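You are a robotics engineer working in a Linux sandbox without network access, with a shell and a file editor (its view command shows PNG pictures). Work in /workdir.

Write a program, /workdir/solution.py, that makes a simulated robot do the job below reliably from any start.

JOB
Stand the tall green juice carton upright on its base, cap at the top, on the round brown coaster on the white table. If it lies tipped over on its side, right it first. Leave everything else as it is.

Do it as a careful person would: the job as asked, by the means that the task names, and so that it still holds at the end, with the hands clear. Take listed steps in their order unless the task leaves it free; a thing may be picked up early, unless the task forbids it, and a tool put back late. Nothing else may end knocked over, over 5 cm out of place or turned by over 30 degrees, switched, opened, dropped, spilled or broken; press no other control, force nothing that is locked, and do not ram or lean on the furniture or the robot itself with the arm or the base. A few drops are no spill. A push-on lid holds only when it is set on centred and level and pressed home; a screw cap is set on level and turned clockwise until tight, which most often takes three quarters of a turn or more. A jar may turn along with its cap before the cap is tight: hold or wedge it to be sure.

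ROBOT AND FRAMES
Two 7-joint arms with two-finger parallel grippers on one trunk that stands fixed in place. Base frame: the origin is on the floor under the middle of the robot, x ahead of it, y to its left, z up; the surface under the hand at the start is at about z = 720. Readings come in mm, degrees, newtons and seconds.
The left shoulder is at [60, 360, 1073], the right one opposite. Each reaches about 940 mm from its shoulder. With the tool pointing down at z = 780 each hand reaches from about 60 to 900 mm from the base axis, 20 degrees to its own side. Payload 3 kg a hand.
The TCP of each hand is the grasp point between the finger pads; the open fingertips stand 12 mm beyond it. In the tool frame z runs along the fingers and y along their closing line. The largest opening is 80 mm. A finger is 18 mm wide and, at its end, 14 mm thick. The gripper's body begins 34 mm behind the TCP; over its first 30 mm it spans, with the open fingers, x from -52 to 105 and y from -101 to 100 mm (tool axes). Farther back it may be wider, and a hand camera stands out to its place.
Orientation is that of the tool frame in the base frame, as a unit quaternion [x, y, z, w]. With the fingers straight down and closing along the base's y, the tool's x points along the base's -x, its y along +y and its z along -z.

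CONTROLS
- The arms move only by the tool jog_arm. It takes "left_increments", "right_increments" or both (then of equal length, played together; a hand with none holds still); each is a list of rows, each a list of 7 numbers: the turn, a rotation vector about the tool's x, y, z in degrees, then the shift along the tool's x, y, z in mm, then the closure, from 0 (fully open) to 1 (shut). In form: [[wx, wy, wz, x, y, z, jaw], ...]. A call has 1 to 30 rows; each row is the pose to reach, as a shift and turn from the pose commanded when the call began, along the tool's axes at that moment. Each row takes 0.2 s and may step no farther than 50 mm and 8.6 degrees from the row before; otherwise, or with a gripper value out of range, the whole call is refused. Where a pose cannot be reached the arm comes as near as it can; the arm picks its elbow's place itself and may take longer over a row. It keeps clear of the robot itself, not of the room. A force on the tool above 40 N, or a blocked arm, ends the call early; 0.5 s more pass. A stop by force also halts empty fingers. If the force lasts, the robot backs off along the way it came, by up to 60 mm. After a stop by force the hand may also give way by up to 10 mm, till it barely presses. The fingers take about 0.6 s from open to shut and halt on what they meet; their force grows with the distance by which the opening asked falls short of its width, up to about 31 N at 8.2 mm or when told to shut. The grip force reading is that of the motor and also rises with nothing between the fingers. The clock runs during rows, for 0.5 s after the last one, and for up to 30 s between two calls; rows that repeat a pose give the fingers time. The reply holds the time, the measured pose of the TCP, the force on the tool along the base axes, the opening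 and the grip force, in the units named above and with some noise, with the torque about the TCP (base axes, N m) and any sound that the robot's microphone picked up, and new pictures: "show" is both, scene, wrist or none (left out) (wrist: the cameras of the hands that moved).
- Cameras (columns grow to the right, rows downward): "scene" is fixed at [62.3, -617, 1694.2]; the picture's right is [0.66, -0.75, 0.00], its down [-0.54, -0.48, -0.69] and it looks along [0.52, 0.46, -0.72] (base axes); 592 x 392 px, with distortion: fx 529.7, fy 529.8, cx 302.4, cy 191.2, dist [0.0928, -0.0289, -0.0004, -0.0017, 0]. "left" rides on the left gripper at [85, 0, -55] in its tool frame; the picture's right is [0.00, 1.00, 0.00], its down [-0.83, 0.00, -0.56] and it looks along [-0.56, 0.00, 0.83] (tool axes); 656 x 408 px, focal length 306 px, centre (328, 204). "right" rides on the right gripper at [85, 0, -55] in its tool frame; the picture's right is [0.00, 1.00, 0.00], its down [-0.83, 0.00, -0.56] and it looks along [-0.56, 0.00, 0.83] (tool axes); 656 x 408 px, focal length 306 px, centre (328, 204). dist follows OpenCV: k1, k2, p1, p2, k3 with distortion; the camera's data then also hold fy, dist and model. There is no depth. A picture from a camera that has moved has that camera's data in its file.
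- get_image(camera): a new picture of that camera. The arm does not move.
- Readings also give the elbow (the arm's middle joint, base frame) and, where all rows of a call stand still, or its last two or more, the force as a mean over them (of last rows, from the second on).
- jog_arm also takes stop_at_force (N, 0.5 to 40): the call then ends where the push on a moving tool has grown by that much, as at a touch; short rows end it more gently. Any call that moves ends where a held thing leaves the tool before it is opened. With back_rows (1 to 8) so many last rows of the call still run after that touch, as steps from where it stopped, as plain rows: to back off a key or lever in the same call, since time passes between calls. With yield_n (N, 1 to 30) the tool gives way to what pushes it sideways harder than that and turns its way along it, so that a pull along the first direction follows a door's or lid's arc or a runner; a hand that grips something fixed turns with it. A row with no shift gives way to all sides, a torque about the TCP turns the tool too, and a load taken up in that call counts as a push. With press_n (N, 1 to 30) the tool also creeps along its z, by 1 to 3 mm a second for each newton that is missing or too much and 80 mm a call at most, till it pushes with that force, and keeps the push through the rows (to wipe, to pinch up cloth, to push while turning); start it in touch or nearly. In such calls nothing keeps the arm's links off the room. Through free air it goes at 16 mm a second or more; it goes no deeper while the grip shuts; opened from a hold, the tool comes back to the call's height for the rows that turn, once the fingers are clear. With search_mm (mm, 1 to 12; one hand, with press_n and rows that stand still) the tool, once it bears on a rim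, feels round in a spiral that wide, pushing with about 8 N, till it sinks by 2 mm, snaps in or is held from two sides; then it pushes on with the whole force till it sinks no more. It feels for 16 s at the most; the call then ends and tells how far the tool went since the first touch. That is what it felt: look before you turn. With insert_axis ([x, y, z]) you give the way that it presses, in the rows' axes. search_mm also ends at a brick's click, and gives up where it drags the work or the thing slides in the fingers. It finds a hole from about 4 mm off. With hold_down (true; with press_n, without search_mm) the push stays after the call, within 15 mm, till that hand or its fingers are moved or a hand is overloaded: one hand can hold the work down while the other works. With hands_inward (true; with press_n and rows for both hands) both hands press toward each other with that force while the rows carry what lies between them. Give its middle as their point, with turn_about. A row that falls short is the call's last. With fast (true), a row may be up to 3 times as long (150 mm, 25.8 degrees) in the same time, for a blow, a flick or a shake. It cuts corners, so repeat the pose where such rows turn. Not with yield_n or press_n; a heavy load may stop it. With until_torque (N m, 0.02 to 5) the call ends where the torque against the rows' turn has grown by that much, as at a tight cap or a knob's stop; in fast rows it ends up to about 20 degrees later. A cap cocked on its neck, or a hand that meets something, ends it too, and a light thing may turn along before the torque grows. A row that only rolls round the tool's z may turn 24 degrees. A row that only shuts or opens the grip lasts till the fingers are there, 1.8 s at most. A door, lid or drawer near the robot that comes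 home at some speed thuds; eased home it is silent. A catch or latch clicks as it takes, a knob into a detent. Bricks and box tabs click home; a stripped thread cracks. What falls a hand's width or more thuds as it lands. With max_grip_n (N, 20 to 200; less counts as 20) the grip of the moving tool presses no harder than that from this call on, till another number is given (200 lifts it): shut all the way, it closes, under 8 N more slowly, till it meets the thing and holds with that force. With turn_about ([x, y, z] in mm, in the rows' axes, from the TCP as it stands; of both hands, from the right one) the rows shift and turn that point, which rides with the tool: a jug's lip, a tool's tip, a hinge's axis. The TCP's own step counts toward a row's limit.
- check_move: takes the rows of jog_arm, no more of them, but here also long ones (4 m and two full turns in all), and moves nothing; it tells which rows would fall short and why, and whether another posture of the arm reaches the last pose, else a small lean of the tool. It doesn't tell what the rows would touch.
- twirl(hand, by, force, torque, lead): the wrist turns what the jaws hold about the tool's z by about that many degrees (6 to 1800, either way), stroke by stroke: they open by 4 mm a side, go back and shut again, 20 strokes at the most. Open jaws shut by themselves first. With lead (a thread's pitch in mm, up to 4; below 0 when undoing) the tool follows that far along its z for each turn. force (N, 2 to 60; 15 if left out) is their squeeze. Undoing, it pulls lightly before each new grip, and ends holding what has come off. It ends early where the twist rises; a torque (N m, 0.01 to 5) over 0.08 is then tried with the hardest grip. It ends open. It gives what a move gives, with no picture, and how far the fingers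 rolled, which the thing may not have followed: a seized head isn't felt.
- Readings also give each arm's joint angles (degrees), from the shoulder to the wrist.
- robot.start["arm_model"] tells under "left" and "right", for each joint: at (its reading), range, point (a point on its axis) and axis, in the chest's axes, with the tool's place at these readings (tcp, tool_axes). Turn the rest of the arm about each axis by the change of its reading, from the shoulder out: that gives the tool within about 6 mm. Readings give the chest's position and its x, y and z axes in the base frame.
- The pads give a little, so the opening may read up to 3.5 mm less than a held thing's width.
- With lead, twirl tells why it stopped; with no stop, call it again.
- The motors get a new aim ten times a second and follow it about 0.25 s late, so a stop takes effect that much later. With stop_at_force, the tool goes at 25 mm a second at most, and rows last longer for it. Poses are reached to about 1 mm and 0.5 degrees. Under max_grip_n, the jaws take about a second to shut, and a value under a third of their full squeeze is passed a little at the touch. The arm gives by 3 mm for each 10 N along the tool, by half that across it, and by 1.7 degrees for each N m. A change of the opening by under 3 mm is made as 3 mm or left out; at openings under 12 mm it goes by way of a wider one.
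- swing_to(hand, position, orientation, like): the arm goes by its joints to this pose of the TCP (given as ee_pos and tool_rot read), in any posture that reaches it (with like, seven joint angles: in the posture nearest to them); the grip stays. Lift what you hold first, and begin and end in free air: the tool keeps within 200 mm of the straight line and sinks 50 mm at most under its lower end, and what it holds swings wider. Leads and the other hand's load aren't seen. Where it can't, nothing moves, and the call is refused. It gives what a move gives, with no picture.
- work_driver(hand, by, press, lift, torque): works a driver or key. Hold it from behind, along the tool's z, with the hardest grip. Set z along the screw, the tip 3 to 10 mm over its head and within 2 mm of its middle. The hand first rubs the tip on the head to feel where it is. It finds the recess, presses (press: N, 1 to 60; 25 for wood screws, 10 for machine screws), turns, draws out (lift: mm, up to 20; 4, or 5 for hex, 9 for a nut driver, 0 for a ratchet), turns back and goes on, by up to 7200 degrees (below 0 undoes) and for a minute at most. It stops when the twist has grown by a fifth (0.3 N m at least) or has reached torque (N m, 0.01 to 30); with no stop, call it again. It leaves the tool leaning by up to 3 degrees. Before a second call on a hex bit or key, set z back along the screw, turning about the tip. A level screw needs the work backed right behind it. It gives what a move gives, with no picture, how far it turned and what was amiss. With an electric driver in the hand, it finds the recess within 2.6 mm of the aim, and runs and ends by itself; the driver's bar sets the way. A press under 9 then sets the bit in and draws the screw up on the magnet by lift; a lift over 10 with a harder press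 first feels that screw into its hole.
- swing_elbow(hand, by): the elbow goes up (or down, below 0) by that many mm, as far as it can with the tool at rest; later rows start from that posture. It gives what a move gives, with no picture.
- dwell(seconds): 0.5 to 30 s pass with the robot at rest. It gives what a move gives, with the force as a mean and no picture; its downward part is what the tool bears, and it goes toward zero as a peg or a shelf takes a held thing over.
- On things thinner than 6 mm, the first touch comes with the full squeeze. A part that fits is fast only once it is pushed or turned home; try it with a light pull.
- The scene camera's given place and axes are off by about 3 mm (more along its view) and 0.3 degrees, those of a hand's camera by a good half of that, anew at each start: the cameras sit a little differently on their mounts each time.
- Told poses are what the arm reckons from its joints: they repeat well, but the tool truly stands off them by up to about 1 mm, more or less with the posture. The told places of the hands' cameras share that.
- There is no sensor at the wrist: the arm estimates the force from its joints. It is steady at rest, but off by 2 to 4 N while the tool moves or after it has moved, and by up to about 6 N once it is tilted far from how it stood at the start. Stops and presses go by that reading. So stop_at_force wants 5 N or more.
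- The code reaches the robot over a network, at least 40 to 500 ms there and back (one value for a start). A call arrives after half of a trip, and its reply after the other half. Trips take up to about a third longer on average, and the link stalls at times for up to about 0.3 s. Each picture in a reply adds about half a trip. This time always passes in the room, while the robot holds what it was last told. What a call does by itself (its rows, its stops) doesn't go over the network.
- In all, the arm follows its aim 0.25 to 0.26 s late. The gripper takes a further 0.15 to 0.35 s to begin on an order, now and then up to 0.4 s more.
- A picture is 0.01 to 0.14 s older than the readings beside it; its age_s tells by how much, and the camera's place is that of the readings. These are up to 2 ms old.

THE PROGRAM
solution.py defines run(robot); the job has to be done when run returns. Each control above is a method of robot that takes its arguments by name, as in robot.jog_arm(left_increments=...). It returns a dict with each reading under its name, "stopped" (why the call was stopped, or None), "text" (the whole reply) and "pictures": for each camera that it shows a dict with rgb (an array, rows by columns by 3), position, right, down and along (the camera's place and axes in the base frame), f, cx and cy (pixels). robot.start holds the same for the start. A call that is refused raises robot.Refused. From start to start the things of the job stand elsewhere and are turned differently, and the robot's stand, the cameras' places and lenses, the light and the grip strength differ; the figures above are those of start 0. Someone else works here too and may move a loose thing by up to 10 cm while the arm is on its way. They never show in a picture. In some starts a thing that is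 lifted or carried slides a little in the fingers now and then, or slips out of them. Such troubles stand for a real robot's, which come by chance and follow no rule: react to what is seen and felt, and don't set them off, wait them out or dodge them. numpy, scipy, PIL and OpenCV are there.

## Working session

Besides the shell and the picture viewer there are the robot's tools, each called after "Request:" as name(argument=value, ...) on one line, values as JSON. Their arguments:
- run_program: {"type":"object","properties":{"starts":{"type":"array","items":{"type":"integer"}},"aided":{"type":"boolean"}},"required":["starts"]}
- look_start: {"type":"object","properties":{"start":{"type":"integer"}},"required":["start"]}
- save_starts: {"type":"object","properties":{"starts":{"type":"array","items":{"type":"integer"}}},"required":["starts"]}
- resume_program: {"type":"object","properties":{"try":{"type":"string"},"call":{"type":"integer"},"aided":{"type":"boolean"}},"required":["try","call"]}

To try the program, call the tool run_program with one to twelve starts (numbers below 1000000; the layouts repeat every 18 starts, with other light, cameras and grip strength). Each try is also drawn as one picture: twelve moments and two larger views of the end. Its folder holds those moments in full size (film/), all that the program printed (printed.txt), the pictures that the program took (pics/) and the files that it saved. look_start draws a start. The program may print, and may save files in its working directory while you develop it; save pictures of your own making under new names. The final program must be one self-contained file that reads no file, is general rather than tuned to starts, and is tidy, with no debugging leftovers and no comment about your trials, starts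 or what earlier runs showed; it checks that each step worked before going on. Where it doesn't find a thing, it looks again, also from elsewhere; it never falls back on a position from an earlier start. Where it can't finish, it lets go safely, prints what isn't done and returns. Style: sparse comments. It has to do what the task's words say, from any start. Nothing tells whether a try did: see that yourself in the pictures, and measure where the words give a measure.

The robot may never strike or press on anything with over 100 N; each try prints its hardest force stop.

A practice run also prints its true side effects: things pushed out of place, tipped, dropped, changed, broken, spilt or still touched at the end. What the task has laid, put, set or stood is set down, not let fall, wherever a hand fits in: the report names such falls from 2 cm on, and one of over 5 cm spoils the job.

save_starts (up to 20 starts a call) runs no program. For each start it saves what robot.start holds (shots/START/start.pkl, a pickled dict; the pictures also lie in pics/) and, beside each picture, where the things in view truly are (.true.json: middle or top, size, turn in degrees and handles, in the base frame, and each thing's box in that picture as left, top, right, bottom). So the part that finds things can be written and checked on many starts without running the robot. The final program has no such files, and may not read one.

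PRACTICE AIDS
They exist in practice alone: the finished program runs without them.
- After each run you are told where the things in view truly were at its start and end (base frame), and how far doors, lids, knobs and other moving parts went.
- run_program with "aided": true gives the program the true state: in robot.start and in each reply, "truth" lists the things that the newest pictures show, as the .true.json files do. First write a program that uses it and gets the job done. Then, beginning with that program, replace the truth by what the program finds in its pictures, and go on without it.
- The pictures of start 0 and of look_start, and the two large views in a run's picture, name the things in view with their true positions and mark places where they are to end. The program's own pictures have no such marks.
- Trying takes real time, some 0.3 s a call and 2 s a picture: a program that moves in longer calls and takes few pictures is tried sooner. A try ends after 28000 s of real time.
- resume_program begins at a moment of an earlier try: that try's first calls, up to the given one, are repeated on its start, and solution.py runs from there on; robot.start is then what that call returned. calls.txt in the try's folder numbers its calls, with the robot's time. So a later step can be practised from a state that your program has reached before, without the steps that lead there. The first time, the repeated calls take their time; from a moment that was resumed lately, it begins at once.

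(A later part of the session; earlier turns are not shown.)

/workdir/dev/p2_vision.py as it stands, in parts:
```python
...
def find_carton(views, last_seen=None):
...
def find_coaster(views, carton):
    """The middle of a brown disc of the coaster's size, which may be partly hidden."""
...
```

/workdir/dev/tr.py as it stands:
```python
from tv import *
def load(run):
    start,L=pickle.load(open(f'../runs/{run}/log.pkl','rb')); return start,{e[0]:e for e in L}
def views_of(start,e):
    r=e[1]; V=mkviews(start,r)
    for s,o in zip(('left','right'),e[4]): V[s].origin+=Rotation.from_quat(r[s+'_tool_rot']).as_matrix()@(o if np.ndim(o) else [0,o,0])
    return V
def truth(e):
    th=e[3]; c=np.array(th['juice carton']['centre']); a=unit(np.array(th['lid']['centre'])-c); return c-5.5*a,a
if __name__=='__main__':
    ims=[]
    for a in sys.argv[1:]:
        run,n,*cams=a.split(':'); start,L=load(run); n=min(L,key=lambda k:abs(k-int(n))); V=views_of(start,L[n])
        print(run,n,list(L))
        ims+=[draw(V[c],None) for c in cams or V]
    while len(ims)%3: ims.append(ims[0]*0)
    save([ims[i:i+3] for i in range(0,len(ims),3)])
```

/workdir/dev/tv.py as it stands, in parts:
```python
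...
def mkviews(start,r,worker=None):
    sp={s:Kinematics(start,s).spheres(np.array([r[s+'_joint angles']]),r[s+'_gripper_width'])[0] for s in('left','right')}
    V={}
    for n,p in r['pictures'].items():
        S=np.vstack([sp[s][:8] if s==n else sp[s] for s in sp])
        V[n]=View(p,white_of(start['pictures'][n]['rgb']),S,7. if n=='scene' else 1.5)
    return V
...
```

```bash
cd /workdir && for s in 16; do echo == $s; cut -c1-165 runs/011_start$s/txt.txt | grep -v "^  #.*check" | sed -n '20,200p'; done
```

```text
== 16
HOLD [ 607.  -71. -103.   30.   30.] d3.4 s18.7 lean12.1 (35, 7) True [ 492. -122.] ERR [ 0.5  4.6 -3.8] 0.9 true [606.9 -72.2 832.2] [-16. -70.  70.]
  #21 t58 l jog_a11 [606. -77. 880.] q [-17  58  57 102   5  31 -89] w 65.5 F [-1.8, -0.6, -11.2] 
HOLD [ 607.  -71. -106.   60.   30.] d2.2 s16.1 lean14.1 (49, 1) True [ 492. -122.] ERR [ 0.5  2.4 -2.1] 1.3 true [606.7 -74.4 867.2] [-13. -47.  87.]
  #23 t61 l jog_a4 [606. -77. 880.] q [-17  58  57 102   5  31 -89] w 65.5 F [-1.7, -0.7, -11.3] 
  #24 t63 l jog_a8 [607. -70. 879.] q [ -29   81   69  101   11   36 -107] w 65.5 F [-3.4, -1.8, -8.1] 
  #25 t70 l jog_a30 [608. -70. 849.] q [ -28   84   68   99   10   36 -109] w 65.5 F [-4.2, -0.2, -9.1] 
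  #26 t73 l jog_a13 [608. -70. 845.] q [ -28   85   68   99   10   35 -110] w 65.5 F [-3.9, -0.3, -5.4] stopped in row 9 (left hand): the force on the tool changed b
  #27 t74 l jog_a1 [607. -69. 845.] q [ -28   85   68   99   10   35 -110] w 65.5 F [-3.2, -1.4, -6.0] 
  #28 t75 l jog_a1 [608. -69. 845.] q [ -28   85   68   99   10   35 -110] w 65.5 F [-2.6, -1.0, -2.5] 
  #29 t76 l jog_a1 [608. -69. 845.] q [ -28   85   68   99   10   35 -110] w 65.5 F [-3.6, -0.2, 1.8] 
  #30 t78 l jog_a4 [608. -68. 845.] q [ -28   85   68   99   10   35 -110] w 79.6 F [-3.6, 0.8, 0.1] 
  #31 t81 l jog_a8 [631.  20. 865.] q [ -38   80   67  102   10   43 -110] w 79.6 F [-2.7, -0.1, 0.4] 
  #32 t82 l jog_a3 [642.  58. 937.] q [ -44   75   72  104   11   48 -106] w 79.6 F [-1.6, -1.2, 1.0] 
  #33 t84 l jog_a4 [642.  58. 937.] q [ -44   75   72  104   11   48 -106] w 79.6 F [-1.7, -0.8, 0.8] 
  #34 t89 l jog_a25 [ 582.  170. 1089.] q [-103    0  123  116    1   64   20] w 79.6 F [-1.4, 0.5, -0.1] 
  #35 t94 l swing0 [ 582.  170. 1090.] q [-123   -1  143  115    1   64   20] w 79.6 F [-2.0, 1.0, -0.4] 
SURVEY [606.5 -72.1 831.7] [  0.  -0. 100.] (112, 7) ERR [-1.5 -1.1  1.2] 0.1 true [608.  -71.  830.5] [  0.   0. 100.] coaster [ 490. -122.] [491.0, -121.0, 723.0]
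PLAN left d9.0 s11.0 lean20.0 cam -1.0 cost 2.6 [606.5 -72.1] head [-104. -104. -112. -119. -119.]
  #38 t114 l jog_a25 [644.  72. 842.] q [-136  -56  138   96  100  100 -142] w 79.6 F [-2.4, 0.7, -1.6] 
TRACK [608.6 -66.3 830.1] roll [15.3 55.2] (82, 5) off [0.  0.3 0.3] ERR [ 0.6  4.7 -0.4] 1.2 true [608.  -71.  830.5] [  0.   0. 100.]
  #40 t119 l jog_a7 [625.  -5. 843.] q [-129  -56  139   96  104   95 -139] w 79.6 F [-2.1, -1.1, -0.9] 
TRACK [608.7 -66.3 830.1] roll [15.3 55.2] (22, 3) off [0.  0.3 0.3] ERR [ 0.7  4.7 -0.4] 1.2 true [608.  -71.  830.5] [  0.   0. 100.]
  #42 t123 l jog_a11 [611. -58. 842.] q [-126  -56  141   95  106   90 -138] w 79.6 F [-2.7, -1.3, -0.4] 
  #43 t126 l jog_a4 [611. -58. 842.] q [-126  -55  141   95  106   90 -138] w 65.5 F [-1.8, -1.9, -0.3] 
HOLD [ 609.  -66. -104.   90.   30.] d12.3 s11.6 lean20.9 (43, 1) True [ 492. -122.] ERR [-0.   1.5 -1.3] 0.3 true [608.  -71.  831.5] [  0.   0. 100.]
  #45 t130 l jog_a5 [612. -58. 873.] q [-125  -52  139   96  105   90 -136] w 65.5 F [-1.4, -1.5, -0.5] 
HOLD [ 609.  -66. -104.   90.   30.] d8.4 s44.9 lean22.5 (42, 2) True [ 492. -122.] ERR [ 1.4  4.  -3.3] 1.5 true [608.  -71.  831.5] [  0.   0. 100.]
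  #47 t133 l jog_a4 [612. -58. 873.] q [-125  -52  139   96  105   90 -136] w 65.1 F [-0.7, -1.1, 0.3] 
  #48 t134 l jog_a7 [612. -58. 873.] q [-125  -52  139   96  105   90 -136] w 65.1 F [-1.2, -1.6, -1.7] stopped in row 5 (left hand): the force on the tool changed b
  #49 t136 l jog_a4 [611. -57. 872.] q [-124  -52  139   97  105   90 -136] w 80.0 F [-2.2, -1.2, -1.7] 
  #50 t139 l jog_a8 [634.  28. 907.] q [-129  -50  134   99  100   98 -137] w 80.0 F [-3.4, 0.3, -0.9] 
  #51 t140 l jog_a3 [645.  64. 980.] q [-129  -43  129  100   94  102 -133] w 80.0 F [-2.7, -0.9, 0.9] 
  #52 t142 l jog_a4 [645.  64. 980.] q [-129  -43  129  100   94  102 -133] w 80.0 F [-2.9, -0.8, 0.6] 
  #53 t147 l jog_a24 [ 582.  169. 1090.] q [-80 -43  82 112  43  79 -10] w 80.0 F [-1.7, -0.6, 0.1] 
  #54 t151 l swing0 [ 583.  169. 1090.] q [  8   1  12 115   0  64  20] w 80.0 F [-0.9, -0.2, 1.2] 
SURVEY [607.9 -73.5 831.9] [  0.   0. 100.] (116, 10) ERR [-0.1 -3.5  1.4] 0.1 true [608.  -70.  830.5] [  0.   0. 100.] coaster [ 492. -122.] [491.0, -121.0, 723.0]
  #56 t166 r jog_a1 [ 528. -328. 1111.] q [ 11 -15  -9 129   4  67 -99] w 80.0 F [-3.1, 0.0, -1.8] 
PLAN left d9.0 s11.0 lean20.0 cam -1.0 cost 2.6 [564.6 -98.5] head [-106. -106. -106. -106. -106.]
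  #58 t172 l jog_a25 [648.  70. 885.] q [   7   42    4   97   71   77 -138] w 80.0 F [-1.8, -1.8, 0.9] stopped in row 25 (left hand): the force on the tool passed i
  #59 t173 l jog_a4 [648.  70. 884.] q [   7   42    4   97   71   77 -138] w 80.0 F [-1.6, -1.6, 0.8] 
  #60 t175 l jog_a4 [648.  70. 884.] q [   7   42    4   97   71   77 -138] w 80.0 F [-1.6, -1.6, 0.8] 
  #61 t177 l jog_a8 [672. 155. 916.] q [   1   41    1   94   66   85 -136] w 80.0 F [-3.1, -0.1, 0.4] 
  #62 t178 l jog_a3 [682. 194. 990.] q [  -2   35    0   92   64   91 -130] w 80.0 F [-3.1, -0.5, -1.7] 
  #63 t180 l jog_a4 [683. 193. 990.] q [  -2   36    0   92   64   91 -131] w 80.0 F [-2.9, -0.6, -1.7] 
  #64 t185 l jog_a23 [ 582.  169. 1090.] q [  9   1  11 115   0  64  20] w 80.0 F [-1.7, -0.8, 0.9] 
SURVEY [607.9 -73.9 832.4] [  0.  -0. 100.] (111, 12) ERR [-0.1 -3.9  1.9] 0.2 true [608.  -70.  830.5] [  0.   0. 100.] coaster [ 492. -122.] [491.0, -121.0, 723.0]
PLAN left d4.0 s11.0 lean10.0 cam -1.0 cost 2.6 [564.6 -98.9] head [-106. -106. -106. -106. -106.]
  #67 t203 l jog_a25 [646.  64. 844.] q [   8   51    1   91   78   85 -143] w 80.0 F [-1.1, -0.7, 1.1] 
TRACK [610.2 -62.3 828.5] roll [16.2 55. ] (61, 11) off [ 0.   0.3 -2.8] ERR [ 2.2  7.7 -2. ] 0.9 true [608.  -70.  830.5] [  0.   0. 100.]
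  #69 t208 l jog_a7 [626.  -6. 841.] q [  12   51    5   92   81   79 -142] w 80.0 F [-2.0, -0.5, -0.1] 
TRACK [610.3 -62.5 828.5] roll [16.2 55. ] (25, 3) off [ 0.   0.3 -2.8] ERR [ 2.3  7.5 -2. ] 0.9 true [608.  -70.  830.5] [  0.   0. 100.]
  #71 t213 l jog_a11 [612. -58. 839.] q [  16   52    8   92   83   74 -143] w 80.0 F [-0.7, 1.1, 0.0] 
  #72 t215 l jog_a4 [612. -59. 839.] q [  16   52    8   91   83   74 -142] w 65.9 F [-0.5, 1.7, -0.5] 
HOLD [ 610.  -63. -106.   90.   30.] d8.4 s10.6 lean10.6 (37, 5) True [ 492. -122.] ERR [ 1.2  3.4 -2.1] 0.5 true [608.  -70.  830.5] [  0.   0. 100.]
  #74 t219 l jog_a5 [612. -58. 869.] q [  17   48    6   93   83   75 -141] w 65.5 F [-2.4, -0.7, -10.1] 
HOLD [ 610.  -63. -106.   90.   30.] d5.2 s12.1 lean8.9 (39, 8) True [ 492. -122.] ERR [ 2.3  7.7 -3. ] 0.5 true [608.1 -70.9 859.5] [ -2.  -3. 100.]
  #76 t224 l jog_a9 [566. -94. 874.] q [  18   45   10  100   89   71 -144] w 65.5 F [-2.2, -0.7, -8.1] 
HOLD [ 565.  -99. -106.   90.   30.] d5.4 s12.0 lean8.6 (38, 8) True [ 492. -122.] ERR [ 1.5  6.9 -3.6] 0.5 true [ 563.  -106.   864.5] [ -1.   0. 100.]
  #78 t227 l jog_a4 [ 530. -105.  874.] q [  19   42   12  106   91   70 -147] w 65.5 F [-1.9, 0.3, -10.3] 
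HOLD [ 528. -110. -106.   90.   30.] d5.6 s11.1 lean7.9 (29, 6) True [ 492. -122.] ERR [ 2.1  6.5 -3.2] 0.6 true [ 527.  -117.   865.5] [  1.   0. 100.]
  #80 t232 l jog_a5 [ 493. -117.  872.] q [  20   39   14  112   95   68 -151] w 65.5 F [-2.8, -1.1, -8.7] 
HOLD [ 492. -122. -106.   90.   30.] d5.9 s10.4 lean7.6 (32, 15) True [ 492. -122.] ERR [ 1.4  6.4 -1.7] 1.4 true [ 490.  -129.1  863.5] [  0.   2. 100.]
  #82 t235 l jog_a5 [ 494. -116.  861.] q [  19   41   14  111   95   68 -152] w 65.5 F [-1.8, -1.6, -8.3] 
HOLD [ 492. -122. -106.   90.   20.] d6.2 s9.9 lean7.6 (29, 9) True [ 492. -122.] ERR [ 1.3  5.8 -1.9] 0.9 true [ 491.  -128.1  853.5] [ -1.   2. 100.]
  #84 t241 l jog_a30 [ 494. -117.  845.] q [  19   44   14  110   95   69 -154] w 65.5 F [-3.0, -1.7, -4.6] stopped in row 21 (left hand): the force on the tool chan
  #85 t242 l jog_a1 [ 494. -117.  845.] q [  19   44   14  110   95   68 -154] w 65.5 F [-3.3, -1.4, -5.4] 
  #86 t243 l jog_a1 [ 494. -117.  845.] q [  19   43   14  110   95   68 -154] w 65.5 F [-2.1, -0.7, -1.4] 
HOLD [ 492. -122. -106.   90.   20.] d6.3 s11.5 lean6.6 (29, 12) True [ 492. -122.] ERR [ 1.8  6.5 -3.7] 1.4 true [ 490.  -129.   837.5] [  0.   1. 100.]
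  #88 t248 l jog_a4 [ 493. -117.  845.] q [  19   43   14  110   95   68 -154] w 79.6 F [-3.1, -0.7, 0.6] 
  #89 t250 l jog_a8 [519. -26. 857.] q [  12   39   10  115   88   75 -153] w 79.6 F [-1.9, 0.2, 0.6] 
  #90 t251 l jog_a3 [530.  12. 923.] q [   9   30    9  119   84   79 -148] w 79.6 F [-3.8, -2.0, -1.2] 
  #92 t260 l jog_a21 [ 478.   72. 1105.] q [-15 -17  47 128  13  58   5] w 79.6 F [-0.7, -0.2, -0.7] 
SURVEY [ 492.1 -137.   838. ] [ -1.  -0. 100.] (88, 16) ERR [ 1.1 -7.   1.5] 0.4 true [ 491.  -130.   836.5] [  0.   0. 100.] coaster [ 488. -122.] [491.0, -121.0, 7
```

```bash
cd /workdir/dev && cat tc.py tcl.py; python3 - <<'EOF'
import pickle,glob,numpy as np
for f in sorted(glob.glob('/workdir/runs/01[01]_start*/log.pkl')):
    start,L=pickle.load(open(f,'rb'))
    v=[(e[1][s+'_gripper_width'],e[1][s+'_grasp_force']) for e in L for s in('left','right') if 40<e[1][s+'_gripper_width']<75]
    print(f.split('/')[3],np.min(v,0),np.max(v,0))
EOF
```

```text
from tv import *
def hmap(cl,th=(),extra=()):
    h=cl.taken.sum(2); im=cv2.applyColorMap(np.clip(h*12,0,255).astype(np.uint8),cv2.COLORMAP_JET)[...,::-1].copy(); im[h==0]=0
    im=cv2.resize(im,None,fx=4,fy=4,interpolation=cv2.INTER_NEAREST)
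    P=lambda c:(int((c[1]-WORK_AREA[0,1])*.4+2),int((c[0]-WORK_AREA[0,0])*.4+2))
    for n,t in dict(th).items():
        if 'centre' in t: cv2.circle(im,P(t['centre']),3,(255,255,255),-1); cv2.putText(im,n[:7],P(t['centre']),0,.4,(255,255,255))
    for pts,col in extra: cv2.polylines(im,[np.array([P(p) for p in pts])],False,col,1)
    return im
if __name__=='__main__':
    ims=[]
    for s in (0,1,3,4,6,9,11,13,14,15,16,17):
        d=pickle.load(open(f'../shots/{s}/start.pkl','rb'))
        th={t['name']:t for cam in ('scene','left','right') for t in json.load(open(f'../shots/{s}/pics/000_{cam}.true.json'))['things']}
        vs=list(mkviews(d,d).values()); pose=find_carton(vs); k=find_coaster(vs,pose); t=time.time()
        cl=Clutter(vs,pose,k); print(s,round(time.time()-t,2),d['left_ee_pos'],d['right_ee_pos'])
        ims.append(hmap(cl,th))
    save([ims[i:i+4] for i in range(0,12,4)])
from tc import *
import glob
ims=[]
for a in sys.argv[1:]:
    d,L=pickle.load(open(glob.glob(f'../runs/{a}*/log.pkl')[0] if not a.endswith('/') else f'../runs/{a}log.pkl','rb'))
    for tag,r,_,th,offs in L:
        if 'scene' in r['pictures']:
            vs=list(mkviews(d,r).values()); pose=find_carton(vs); k=find_coaster(vs,pose)
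            if pose is None or k is None: print(tag,'none'); continue
            cl=Clutter(vs,pose,k); im=hmap(cl,th); cv2.putText(im,f'{a} {tag}',(5,12),0,.45,(255,255,0)); ims.append(im)
while len(ims)%4: ims.append(ims[0]*0)
save([ims[i:i+4] for i in range(0,min(12,len(ims)),4)])
010_start0 [66.4 17.9] [66.5 19. ]
010_start13 [66.3 17.6] [66.3 20.1]
010_start16 [65.5 20. ] [65.9 22. ]
010_start3 [65.9 17.8] [65.9 18.8]
010_start30 [64.7 21. ] [65.9 22.1]
010_start32 [65.7 18.3] [66.  20.4]
010_start6 [65.9 20.1] [66.3 21.5]
010_start9 [65.9 17.3] [66.2 18.4]
011_start1 [66.  19.2] [66.3 20.1]
011_start12 [47.9 13.3] [66.  22.9]
011_start16 [65.1 19.7] [65.9 22.3]
011_start2 [65.6 19.6] [66.4 21.3]
011_start30 [65.7 21.4] [65.7 22.1]
011_start8 [60.8 21.7] [63.3 24.1]
```

```bash
cd /workdir/dev && python3 tr.py 011_start8:57 011_start16:55 011_start16:39:left | cut -c1-60
```

```text
011_start8 57 [1, 5, 7, 10, 17, 20, 22, 25, 27, 29, 31, 33, 
011_start16 55 [1, 5, 7, 10, 12, 14, 16, 18, 20, 22, 36, 39,
011_start16 39 [1, 5, 7, 10, 12, 14, 16, 18, 20, 22, 36, 39,
```

View /tmp/a.png

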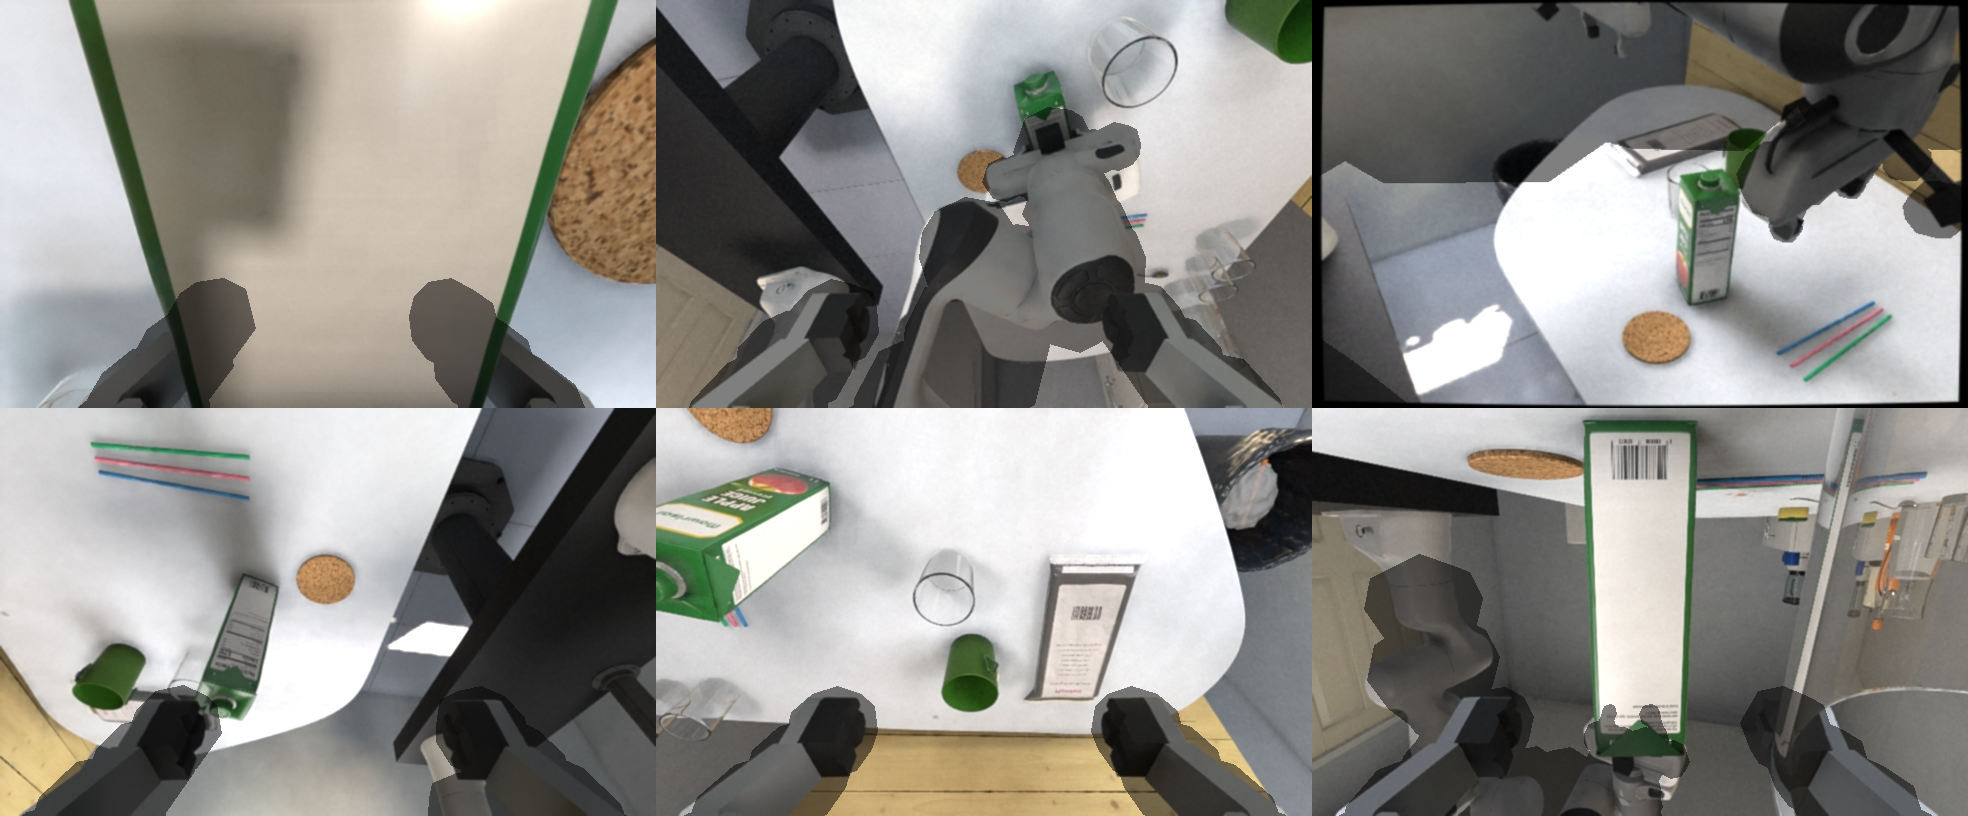

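```bash
cd /workdir/dev && python3 tcl.py 011_start16/ 011_start30/ 011_start8/; cd ..; cut -c1-150 runs/011_start30/txt.txt | grep -v "^  #.*check" | sed -n '2,4p;11,40p'; grep -E "PLAN|SURVEY" runs/011_start30/txt.txt | cut -c1-150
```

```text
90 none
  #2 t16 l jog_a19 [ 722.  202. 1128.] q [  1  23  11  80  12  77 -92] w 79.9 F [-1.3, 0.1, 0.2] 
PLAN right d3.0 s11.0 lean0.0 cam 1.0 cost 5.7 [ 506. -116.] head [-91. -91. -78. -64. -46.]
  #4 t21 r jog_a18 [ 759. -131.  897.] q [ 10  44  12  79 -11  57 -65] w 79.9 F [1.1, 0.9, 1.4] 
  #11 t36 r jog_a5 [ 762. -125.  801.] q [ 10  55  12  76 -12  50 -66] w 8.3 F [1.0, -0.8, 0.3] stopped in row 5 (right hand): the held thing left the
  #12 t37 r jog_a4 [ 762. -125.  800.] q [ 10  55  12  76 -12  50 -66] w 0.0 F [0.0, -0.2, 2.4] 
  #13 t40 r jog_a8 [ 761. -127.  894.] q [  9  46  13  77 -10  58 -67] w 0.0 F [-0.6, -1.2, -1.9] 
  #14 t41 r jog_a3 [ 763. -127.  995.] q [  8  40  14  72  -9  68 -68] w 0.0 F [0.4, -0.9, -0.9] 
  #15 t43 r jog_a4 [ 762. -126.  995.] q [  8  40  14  72  -9  68 -68] w 79.9 F [0.5, -0.5, -0.4] 
  #16 t48 r jog_a23 [ 442. -279. 1090.] q [  1 -29  10 144   5  64   8] w 79.9 F [0.4, -0.6, -0.5] 
SURVEY [ 772.4 -119.9  751.4] [   3. -100.   -1.] (112, 6) ERR [ 4.5 -0.4 -2.6] 1.0 true [ 767.9 -119.5  754. ] [   2. -100.    0.] coaster [ 668. -11
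  #18 t63 l jog_a8 [ 714.  148. 1119.] q [  6  24  11  80   8  75 -86] w 79.9 F [0.1, 1.3, -1.0] 
PLAN right d3.0 s11.0 lean0.0 cam 1.0 cost 5.4 [563.   67.9] head [ -88.  -88. -214. -298. -298.]
  #20 t67 r jog_a18 [ 771. -133.  895.] q [  7  47  15  75 -12  58 -68] w 79.9 F [-0.2, -1.0, -0.1] 
TRACK [ 768.5 -116.2  754.1] roll [0. 0.] (76, 9) off [ 0.   1.2 -1.4] ERR [0.6 3.3 0.1] 0.3 true [ 767.9 -119.5  754. ] [   2. -100.    0.]
  #22 t72 r jog_a7 [ 769. -127.  811.] q [  9  55  13  74 -14  53 -67] w 79.9 F [-0.4, 0.7, -0.3] 
TRACK [ 767.2 -116.2  754.1] roll [ 0.  -0.1] (27, 0) off [ 0.   1.2 -1.4] ERR [-0.7  3.3  0.1] 0.4 true [ 767.9 -119.5  754. ] [   2. -100.    0.]
  #24 t76 r jog_a11 [ 767. -126.  757.] q [ 10  61  12  71 -14  49 -66] w 79.9 F [-0.4, -1.6, 2.1] 
  #25 t78 r jog_a4 [ 767. -126.  757.] q [  9  61  12  71 -14  49 -66] w 65.7 F [-0.5, -1.5, 1.6] 
HOLD [ 767. -116.  -88.    0.   30.] d4.9 s9.5 lean-1.0 (38, 1) True [ 666. -110.] ERR [ 0.3  2.5 -1.6] 1.0 true [ 766.9 -119.5  754. ] [   3. -100.  
  #27 t81 r jog_a5 [ 767. -127.  786.] q [  9  58  13  73 -14  51 -66] w 65.7 F [0.3, -1.3, -9.4] 
HOLD [ 767. -116.  -88.    0.   30.] d4.1 s9.4 lean0.1 (41, 1) True [ 664. -110.] ERR [ 0.3  2.8 -0.7] 0.4 true [ 766.9 -120.5  783. ] [   3. -100.   
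  #29 t87 r jog_a9 [700. -64. 789.] q [ 13  50  14  87 -15  45 -59] w 65.7 F [1.0, -2.4, -9.3] 
HOLD [699. -55. -88.   0.  30.] d3.4 s9.7 lean-1.3 (31, 1) True [ 664. -110.] ERR [-0.4  3.2 -0.6] 0.2 true [699.9 -57.5 786.1] [   3. -100.   -3.]
  #31 t93 r jog_a9 [631.  -4. 787.] q [ 20  46  14  96 -17  41 -50] w 65.7 F [0.9, -1.3, -9.3] 
HOLD [631.   7. -88.   0.  30.] d3.7 s8.8 lean-1.3 (30, 0) True [ 664. -110.] ERR [-0.1  2.5 -0.5] 0.5 true [630.8   2.5 784. ] [   4. -100.    1.]
  #33 t98 r jog_a9 [564.  59. 787.] q [ 26  43  14 100 -18  39 -40] w 65.7 F [0.9, -1.2, -8.0] 
HOLD [563.  68. -88.   0.  30.] d3.6 s8.4 lean-1.1 (20, 13) True [ 666. -110.] ERR [-0.2  2.  -0.4] 0.1 true [563.9  65.5 784. ] [   3. -100.    1.]
  #35 t104 r jog_a16 [555.  64. 788.] q [ 37  42   4 101  -4  38  14] w 65.7 F [1.5, -0.8, -10.0] 
HOLD [ 563.   68. -151.    0.   30.] d3.9 s8.1 lean-1.3 (30, 0) True [ 666. -110.] ERR [ 1.5  0.4 -0.9] 0.3 true [560.8  67.7 785. ] [-87. -49.   0.]
  #37 t109 r jog_a16 [557.  72. 788.] q [ 47  42  -7 101  10  38  69] w 65.7 F [0.4, -0.8, -8.7] 
HOLD [ 563.   68. -214.    0.   30.] d3.0 s4.7 lean-1.7 (41, 8) True [ 666. -110.] ERR [-0.9  0.6  0.2] 0.8 true [561.5  68.9 785. ] [-82.  57.   1.]
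  #39 t113 r jog_a9 [561.  71. 840.] q [ 29  37   7 103  42  44  65] w 65.8 F [2.0, -1.5, -10.1] 
HOLD [ 563.   68. -242.   30.   30.] d8.2 s8.3 lean14.6 (30, 3) True [ 666. -110.] ERR [-1.3  2.1 -1.7] 1.0 true [562.8  68.7 829.9] [-32.  59.  74.]
SURVEY [ 761.6 -121.   753.1] [  -2. -100.    1.] (90, 6) ERR [ 1.6 -1.5 -0.9] 1.2 true [ 760.  -119.5  754. ] [   0. -100.    0.] coaster [ 666. -116
PLAN right d3.0 s11.0 lean0.0 cam 1.0 cost 5.7 [ 506. -116.] head [-91. -91. -78. -64. -46.]
SURVEY [ 772.4 -119.9  751.4] [   3. -100.   -1.] (112, 6) ERR [ 4.5 -0.4 -2.6] 1.0 true [ 767.9 -119.5  754. ] [   2. -100.    0.] coaster [ 668. -11
PLAN right d3.0 s11.0 lean0.0 cam 1.0 cost 5.4 [563.   67.9] head [ -88.  -88. -214. -298. -298.]
SURVEY [566.   65.4 831. ] [ -0.   1. 100.] (108, 21) ERR [3.  0.4 0.5] 0.8 true [563.   65.  830.5] [  0.   0. 100.] coaster [ 668. -114.] [664.0, -1
PLAN right d9.0 s11.0 lean20.0 cam -1.0 cost 1.3 [522.7  40.4] head [90. 90. 83. 75. 75.]
SURVEY [ 667.7 -109.8  836.7] [ -0.   1. 100.] (99, 16) ERR [1.7 4.2 0.2] 0.8 true [ 666.  -114.   836.5] [  0.   0. 100.] coaster [ 666. -112.] [664.
```

View /tmp/a.png

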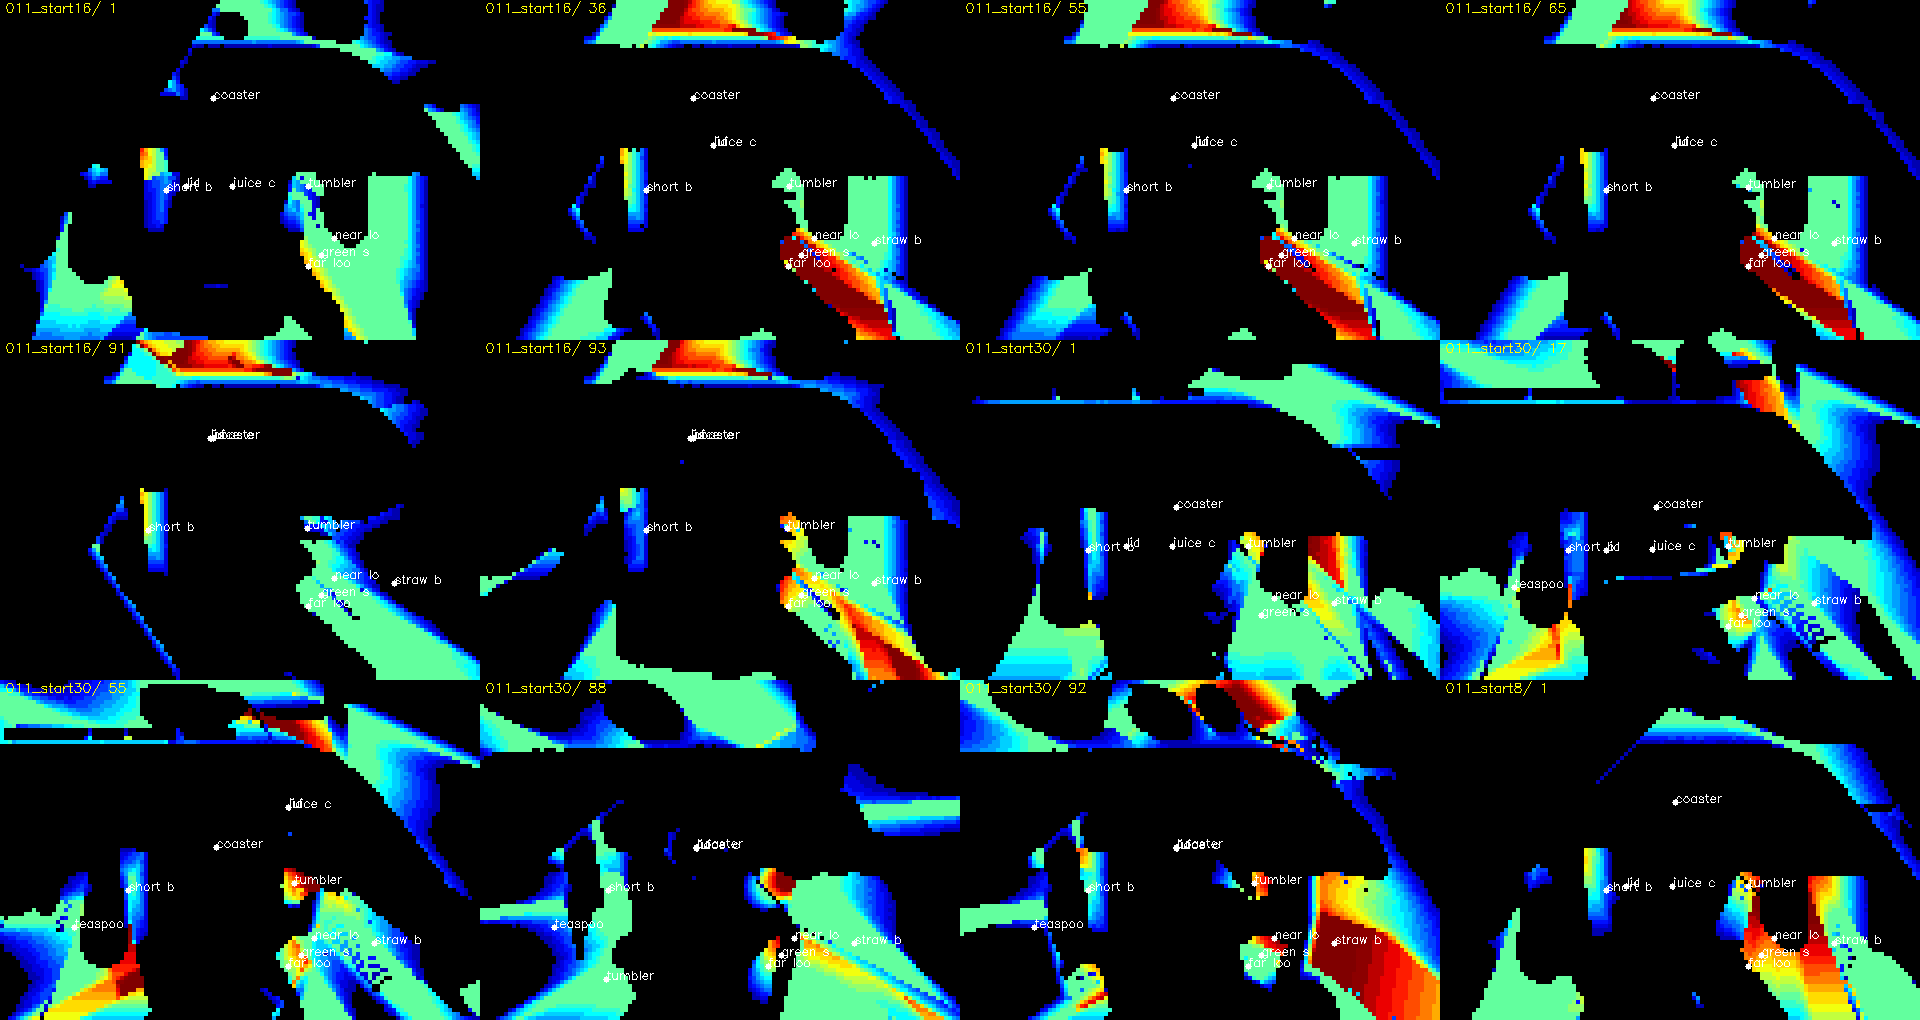

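```bash
cd /workdir/dev && cat > tm.py <<'EOF'
import pickle,glob,sys,numpy as np
for f in sorted(glob.glob(f'/workdir/runs/{sys.argv[1]}*/log.pkl')):
    start,L=pickle.load(open(f,'rb')); known=[]
    for e in L:
        for t in e[1].get('truth',[]):
            if 'centre' not in t or t['name'] in('juice carton','lid'): continue
            c=np.array(t['centre'],float); same=[k for k in known if k[0]==t['name']]
            k=min(same,key=lambda k:np.linalg.norm(k[1]-c)) if same else None
            d=np.linalg.norm(k[1]-c) if k else 1e3
            if d>150 or ('straw' in t['name'] and d>15): known.append([t['name'],c])
            elif d>2.5: print(f.split('/')[3],'call',e[0],t['name'],k[1],c); k[1]=c
EOF
python3 tm.py 011; cd ..;  cut -c1-150 runs/011_start30/txt.txt | grep -v "^  #.*check" | sed -n '41,66p'
```

```text
011_start1 call 7 tumbler [1080. -379.  766.] [1085. -479.  766.]
011_start1 call 10 tumbler [1085. -479.  766.] [1080. -379.  766.]
011_start1 call 10 tumbler [1080. -379.  766.] [1085. -479.  766.]
011_start1 call 12 tumbler [1085. -479.  766.] [1080. -379.  766.]
011_start1 call 12 tumbler [1080. -379.  766.] [1085. -479.  766.]
011_start1 call 27 tumbler [1085. -479.  766.] [1080. -379.  766.]
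011_start1 call 29 tumbler [1080. -379.  766.] [1085. -479.  766.]
011_start1 call 32 tumbler [1085. -479.  766.] [1080. -379.  766.]
011_start1 call 32 tumbler [1080. -379.  766.] [1085. -479.  766.]
011_start1 call 34 tumbler [1085. -479.  766.] [1080. -379.  766.]
011_start1 call 34 tumbler [1080. -379.  766.] [1085. -479.  766.]
011_start1 call 36 tumbler [1085. -479.  766.] [1080. -379.  766.]
011_start12 call 5 tumbler [ 993. -340.  766.] [ 998. -440.  766.]
011_start12 call 7 tumbler [ 998. -440.  766.] [ 993. -340.  766.]
011_start12 call 7 tumbler [ 993. -340.  766.] [ 998. -440.  766.]
011_start12 call 10 tumbler [ 998. -440.  766.] [ 993. -340.  766.]
011_start12 call 10 tumbler [ 993. -340.  766.] [ 998. -440.  766.]
011_start12 call 12 tumbler [ 998. -440.  766.] [ 993. -340.  766.]
011_start12 call 12 tumbler [ 993. -340.  766.] [ 998. -440.  766.]
011_start12 call 14 tumbler [ 998. -440.  766.] [ 993. -340.  766.]
011_start12 call 14 tumbler [ 993. -340.  766.] [ 998. -440.  766.]
011_start12 call 24 tumbler [ 998. -440.  766.] [ 993. -340.  766.]
011_start12 call 24 tumbler [ 993. -340.  766.] [ 998. -440.  766.]
011_start12 call 26 tumbler [ 998. -440.  766.] [ 993. -340.  766.]
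011_start12 call 26 tumbler [ 993. -340.  766.] [ 998. -440.  766.]
011_start12 call 29 tumbler [ 998. -440.  766.] [ 993. -340.  766.]
011_start12 call 29 tumbler [ 993. -340.  766.] [ 998. -440.  766.]
011_start12 call 31 tumbler [ 998. -440.  766.] [ 993. -340.  766.]
011_start12 call 31 tumbler [ 993. -340.  766.] [ 998. -440.  766.]
011_start12 call 33 tumbler [ 998. -440.  766.] [ 993. -340.  766.]
011_start12 call 33 tumbler [ 993. -340.  766.] [ 998. -440.  766.]
011_start12 call 35 tumbler [ 998. -440.  766.] [ 993. -340.  766.]
011_start16 call 36 tumbler [710. 115. 766.] [711. 118. 766.]
011_start16 call 68 tumbler [711. 118. 766.] [717. 114. 766.]
011_start2 call 5 tumbler [ 980. -301.  766.] [ 985. -401.  766.]
011_start2 call 7 tumbler [ 985. -401.  766.] [ 980. -301.  766.]
011_start2 call 7 tumbler [ 980. -301.  766.] [ 985. -401.  766.]
011_start2 call 10 tumbler [ 985. -401.  766.] [ 980. -301.  766.]
011_start2 call 10 tumbler [ 980. -301.  766.] [ 985. -401.  766.]
011_start2 call 12 tumbler [ 985. -401.  766.] [ 980. -301.  766.]
011_start2 call 12 tumbler [ 980. -301.  766.] [ 985. -401.  766.]
011_start2 call 14 tumbler [ 985. -401.  766.] [ 980. -301.  766.]
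011_start2 call 14 tumbler [ 980. -301.  766.] [ 985. -401.  766.]
011_start2 call 16 tumbler [ 985. -401.  766.] [ 980. -301.  766.]
011_start2 call 16 tumbler [ 980. -301.  766.] [ 985. -401.  766.]
011_start2 call 18 tumbler [ 985. -401.  766.] [ 980. -301.  766.]
011_start2 call 18 tumbler [ 980. -301.  766.] [ 985. -401.  766.]
011_start2 call 27 tumbler [ 985. -401.  766.] [ 980. -301.  766.]
011_start2 call 27 tumbler [ 980. -301.  766.] [ 985. -401.  766.]
011_start2 call 29 tumbler [ 985. -401.  766.] [ 980. -301.  766.]
011_start2 call 29 tumbler [ 980. -301.  766.] [ 985. -401.  766.]
011_start2 call 32 tumbler [ 985. -401.  766.] [ 980. -301.  766.]
011_start2 call 32 tumbler [ 980. -301.  766.] [ 985. -401.  766.]
011_start2 call 34 tumbler [ 985. -401.  766.] [ 980. -301.  766.]
011_start2 call 34 tumbler [ 980. -301.  766.] [ 985. -401.  766.]
011_start2 call 46 tumbler [ 985. -401.  766.] [ 980. -301.  766.]
011_start2 call 46 tumbler [ 980. -301.  766.] [ 985. -401.  766.]
011_start2 call 48 tumbler [ 985. -401.  766.] [ 980. -301.  766.]
011_start2 call 48 tumbler [ 980. -301.  766.] [ 985. -401.  766.]
011_start2 call 51 tumbler [ 985. -401.  766.] [ 980. -301.  766.]
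011_start2 call 51 tumbler [ 980. -301.  766.] [ 985. -401.  766.]
011_start2 call 53 tumbler [ 985. -401.  766.] [ 980. -301.  766.]
011_start2 call 53 tumbler [ 980. -301.  766.] [ 985. -401.  766.]
011_start2 call 55 tumbler [ 985. -401.  766.] [ 980. -301.  766.]
011_start2 call 55 tumbler [ 980. -301.  766.] [ 985. -401.  766.]
011_start2 call 57 tumbler [ 985. -401.  766.] [ 980. -301.  766.]
011_start2 call 57 tumbler [ 980. -301.  766.] [ 985. -401.  766.]
011_start2 call 59 tumbler [ 985. -401.  766.] [ 980. -301.  766.]
011_start2 call 59 tumbler [ 980. -301.  766.] [ 985. -401.  766.]
011_start2 call 73 tumbler [ 985. -401.  766.] [ 980. -301.  766.]
011_start2 call 73 tumbler [ 980. -301.  766.] [ 985. -401.  766.]
011_start2 call 75 tumbler [ 985. -401.  766.] [ 980. -301.  766.]
011_start2 call 75 tumbler [ 980. -301.  766.] [ 985. -401.  766.]
011_start2 call 78 tumbler [ 985. -401.  766.] [ 980. -301.  766.]
011_start2 call 78 tumbler [ 980. -301.  766.] [ 985. -401.  766.]
011_start2 call 80 tumbler [ 985. -401.  766.] [ 980. -301.  766.]
011_start2 call 80 tumbler [ 980. -301.  766.] [ 985. -401.  766.]
011_start2 call 93 tumbler [ 985. -401.  766.] [ 980. -301.  766.]
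011_start2 call 93 tumbler [ 980. -301.  766.] [ 985. -401.  766.]
011_start2 call 95 tumbler [ 985. -401.  766.] [ 980. -301.  766.]
011_start2 call 95 tumbler [ 980. -301.  766.] [ 985. -401.  766.]
011_start2 call 98 tumbler [ 985. -401.  766.] [ 980. -301.  766.]
011_start2 call 98 tumbler [ 980. -301.  766.] [ 985. -401.  766.]
011_start2 call 100 tumbler [ 985. -401.  766.] [ 980. -301.  766.]
011_start2 call 100 tumbler [ 980. -301.  766.] [ 985. -401.  766.]
011_start2 call 102 tumbler [ 985. -401.  766.] [ 980. -301.  766.]
011_start2 call 102 tumbler [ 980. -301.  766.] [ 985. -401.  766.]
011_start2 call 104 tumbler [ 985. -401.  766.] [ 980. -301.  766.]
011_start30 call 5 tumbler [ 993. -340.  766.] [ 998. -440.  766.]
011_start30 call 7 tumbler [ 998. -440.  766.] [ 993. -340.  766.]
011_start30 call 7 tumbler [ 993. -340.  766.] [ 998. -440.  766.]
011_start30 call 10 tumbler [ 998. -440.  766.] [ 993. -340.  766.]
011_start30 call 10 tumbler [ 993. -340.  766.] [ 998. -440.  766.]
011_start30 call 21 tumbler [ 998. -440.  766.] [ 993. -340.  766.]
011_start30 call 21 tumbler [ 993. -340.  766.] [ 998. -440.  766.]
011_start30 call 23 tumbler [ 998. -440.  766.] [ 993. -340.  766.]
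011_start30 call 23 tumbler [ 993. -340.  766.] [ 998. -440.  766.]
011_start30 call 26 tumbler [ 998. -440.  766.] [ 993. -340.  766.]
011_start30 call 26 tumbler [ 993. -340.  766.] [ 998. -440.  766.]
011_start30 call 28 tumbler [ 998. -440.  766.] [ 993. -340.  766.]
011_start30 call 28 tumbler [ 993. -340.  766.] [ 998. -440.  766.]
011_start30 call 30 tumbler [760.  65. 766.] [753.  81. 766.]
011_start30 call 30 tumbler [ 998. -440.  766.] [ 993. -340.  766.]
011_start8 call 25 tumbler [1030. -348.  766.] [1035. -448.  766.]
011_start8 call 27 tumbler [1035. -448.  766.] [1030. -348.  766.]
011_start8 call 27 tumbler [1030. -348.  766.] [1035. -448.  766.]
011_start8 call 29 tumbler [1035. -448.  766.] [1030. -348.  766.]
  #41 t117 r jog_a12 [563.  66. 875.] q [ 22  31  16 113  73  30  61] w 65.7 F [2.6, -1.3, -10.5] 
HOLD [ 563.   68. -270.   60.   30.] d8.4 s8.7 lean15.0 (40, 12) True [ 666. -110.] ERR [ 0.3  3.1 -1.6] 0.4 true [563.   64.3 864.2] [ 0. 50. 87.]
  #43 t120 r jog_a4 [563.  65. 874.] q [ 22  31  16 113  73  30  60] w 65.7 F [0.5, -1.2, -9.9] 
  #44 t122 r jog_a8 [564.  60. 869.] q [  8  37  21 113  99  53  28] w 65.7 F [3.5, -0.8, -10.5] 
  #45 t129 r jog_a30 [563.  59. 840.] q [  9  42  21 112 100  54  26] w 65.7 F [2.5, 0.8, -9.1] 
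  #46 t130 r jog_a11 [563.  60. 840.] q [  9  42  21 112  99  53  26] w 65.7 F [2.8, -0.4, -7.9] stopped in row 5 (right hand): the force on the tool 
  #47 t131 r jog_a1 [563.  60. 840.] q [  9  42  21 111  99  53  26] w 65.7 F [1.4, 0.5, -8.2] 
  #48 t132 r jog_a1 [563.  60. 840.] q [  9  42  21 111  99  53  26] w 65.7 F [1.2, -0.8, -5.2] 
  #49 t133 r jog_a1 [563.  60. 840.] q [  9  42  21 111  99  53  26] w 65.7 F [1.8, -1.2, -0.8] 
  #50 t136 r jog_a4 [563.  60. 840.] q [  9  42  21 111  99  53  26] w 79.7 F [2.2, -2.1, -2.7] 
  #51 t138 r jog_a8 [563. -32. 862.] q [  1  34  18 121  93  61  27] w 79.7 F [3.3, 0.6, -3.6] 
  #52 t139 r jog_a3 [563. -70. 935.] q [ -2  22  17 126  90  65  34] w 79.7 F [2.6, -0.2, -3.5] 
  #53 t140 r jog_a4 [563. -70. 936.] q [ -2  22  17 126  90  65  34] w 79.7 F [2.4, -1.7, -2.4] 
  #54 t146 r jog_a25 [ 441. -278. 1090.] q [ -1 -30  12 145   7  64   7] w 79.7 F [0.5, -0.7, -0.2] 
SURVEY [566.   65.4 831. ] [ -0.   1. 100.] (108, 21) ERR [3.  0.4 0.5] 0.8 true [563.   65.  830.5] [  0.   0. 100.] coaster [ 668. -114.] [664.0, -1
  #56 t162 l jog_a8 [ 704.   92. 1111.] q [ 12  26  12  77   1  75 -78] w 79.9 F [-1.4, 1.7, -1.6] 
PLAN right d9.0 s11.0 lean20.0 cam -1.0 cost 1.3 [522.7  40.4] head [90. 90. 83. 75. 75.]
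  #58 t168 r jog_a25 [567. -84. 844.] q [  45   37  -34  123  103   82 -150] w 79.7 F [3.5, -1.8, -1.0] 
TRACK [563.6  64.5 832.2] roll [ -0.  -57.3] (84, 3) off [ 0.   1.2 -3.1] ERR [ 0.6 -0.5  1.7] 0.3 true [563.   65.  830.5] [  0.   0. 100.]
  #60 t173 r jog_a7 [564.   0. 843.] q [  50   38  -29  119  110   75 -147] w 79.7 F [2.5, 0.0, -1.6] 
TRACK [563.2  64.1 832.2] roll [ -0.  -57.3] (26, 0) off [ 0.   1.2 -3.1] ERR [ 0.2 -0.9  1.7] 0.3 true [563.   65.  830.5] [  0.   0. 100.]
  #62 t177 r jog_a11 [563.  55. 844.] q [  53   41  -28  114  114   72 -145] w 79.7 F [2.4, -1.9, -2.0] 
  #63 t179 r jog_a4 [563.  55. 844.] q [  53   41  -28  114  114   72 -145] w 65.7 F [3.9, -4.1, -1.7] 
HOLD [563.  64.  90.  90.  30.] d9.8 s16.3 lean20.1 (41, 10) True [ 666. -112.] ERR [ 0.4  0.2 -3.7] 0.2 true [563.   65.  831.5] [  0.   0. 100.]
  #65 t182 r jog_a5 [563.  56. 873.] q [  54   37  -28  115  112   70 -143] w 65.7 F [2.5, -0.5, -11.6] 
HOLD [563.  64.  90.  90.  30.] d9.0 s16.4 lean19.8 (44, 10) True [ 666. -112.] ERR [-0.1 -0.7 -3.6] 0.1 true [563.   65.  860.5] [  0.   1. 100.]
```

```bash
cd /workdir/dev && python3 - <<'EOF'
import json
for t in json.load(open('../shots/0/pics/000_scene.true.json'))['things']: print({k:v for k,v in t.items() if k in('name','centre','size')})
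EOF
cat > tk.py <<'EOF'
# cache of surveys for clutter tests
from tv import *
import os
cases=[]
def add(name,d,r,th,offs=None):
    V=mkviews(d,r)
    if offs:
        for s,o in zip(('left','right'),offs): V[s].origin+=Rotation.from_quat(r[s+'_tool_rot']).as_matrix()@(o if np.ndim(o) else [0,o,0])
    vs=list(V.values()); pose=find_carton(vs); k=find_coaster(vs,pose)
    if pose is None or k is None: print(name,'none'); return
    cases.append((name,d,r,tuple(pose),k,th))
for s in range(18):
    d=pickle.load(open(f'../shots/{s}/start.pkl','rb'))
    th=[t for cam in ('scene','left','right') for t in json.load(open(f'../shots/{s}/pics/000_{cam}.true.json'))['things']]
    add(f's{s}',d,d,th)
for f in sorted(glob.glob('../runs/009*/log.pkl')+glob.glob('../runs/01*/log.pkl')):
    d,L=pickle.load(open(f,'rb')); ss=[e for e in L if 'scene' in e[1]['pictures']]
    th=[t for e in L[:12] for t in e[1].get('truth',[])]
    for e in ss[:-1][:4]: add(f.split('/')[2][1:].replace('_start','_')+f':{e[0]}',d,e[1],e[1].get('truth',[])+th,e[4])
pickle.dump(cases,open('/tmp/cases.pkl','wb')); print(len(cases))
EOF
time python3 tk.py
```

```text
{'name': 'juice carton', 'centre': [810.0, -75.0, 754.0], 'size': [69.0, 69.0, 233.0]}
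{'name': 'coaster', 'centre': [602.0, 15.0, 723.0], 'size': [100.0, 100.0, 6.0]}
{'name': 'lid', 'centre': [810.0, -190.0, 754.0], 'size': [27.0, 27.0, 11.0]}
{'name': 'tumbler', 'centre': [810.0, 115.0, 766.0], 'size': [80.0, 78.0, 92.0]}
{'name': 'short bendy straw', 'centre': [820.0, -284.0, 723.0], 'size': [197.0, 6.0, 6.0]}
{'name': 'short bendy straw', 'centre': [820.0, -262.0, 723.0], 'size': [197.0, 6.0, 6.0]}
{'name': 'short bendy straw', 'centre': [820.0, -240.0, 723.0], 'size': [197.0, 6.0, 6.0]}
11_30:88 none
64
real	1m39.787s
user	1m37.120s
sys	0m2.345s
```

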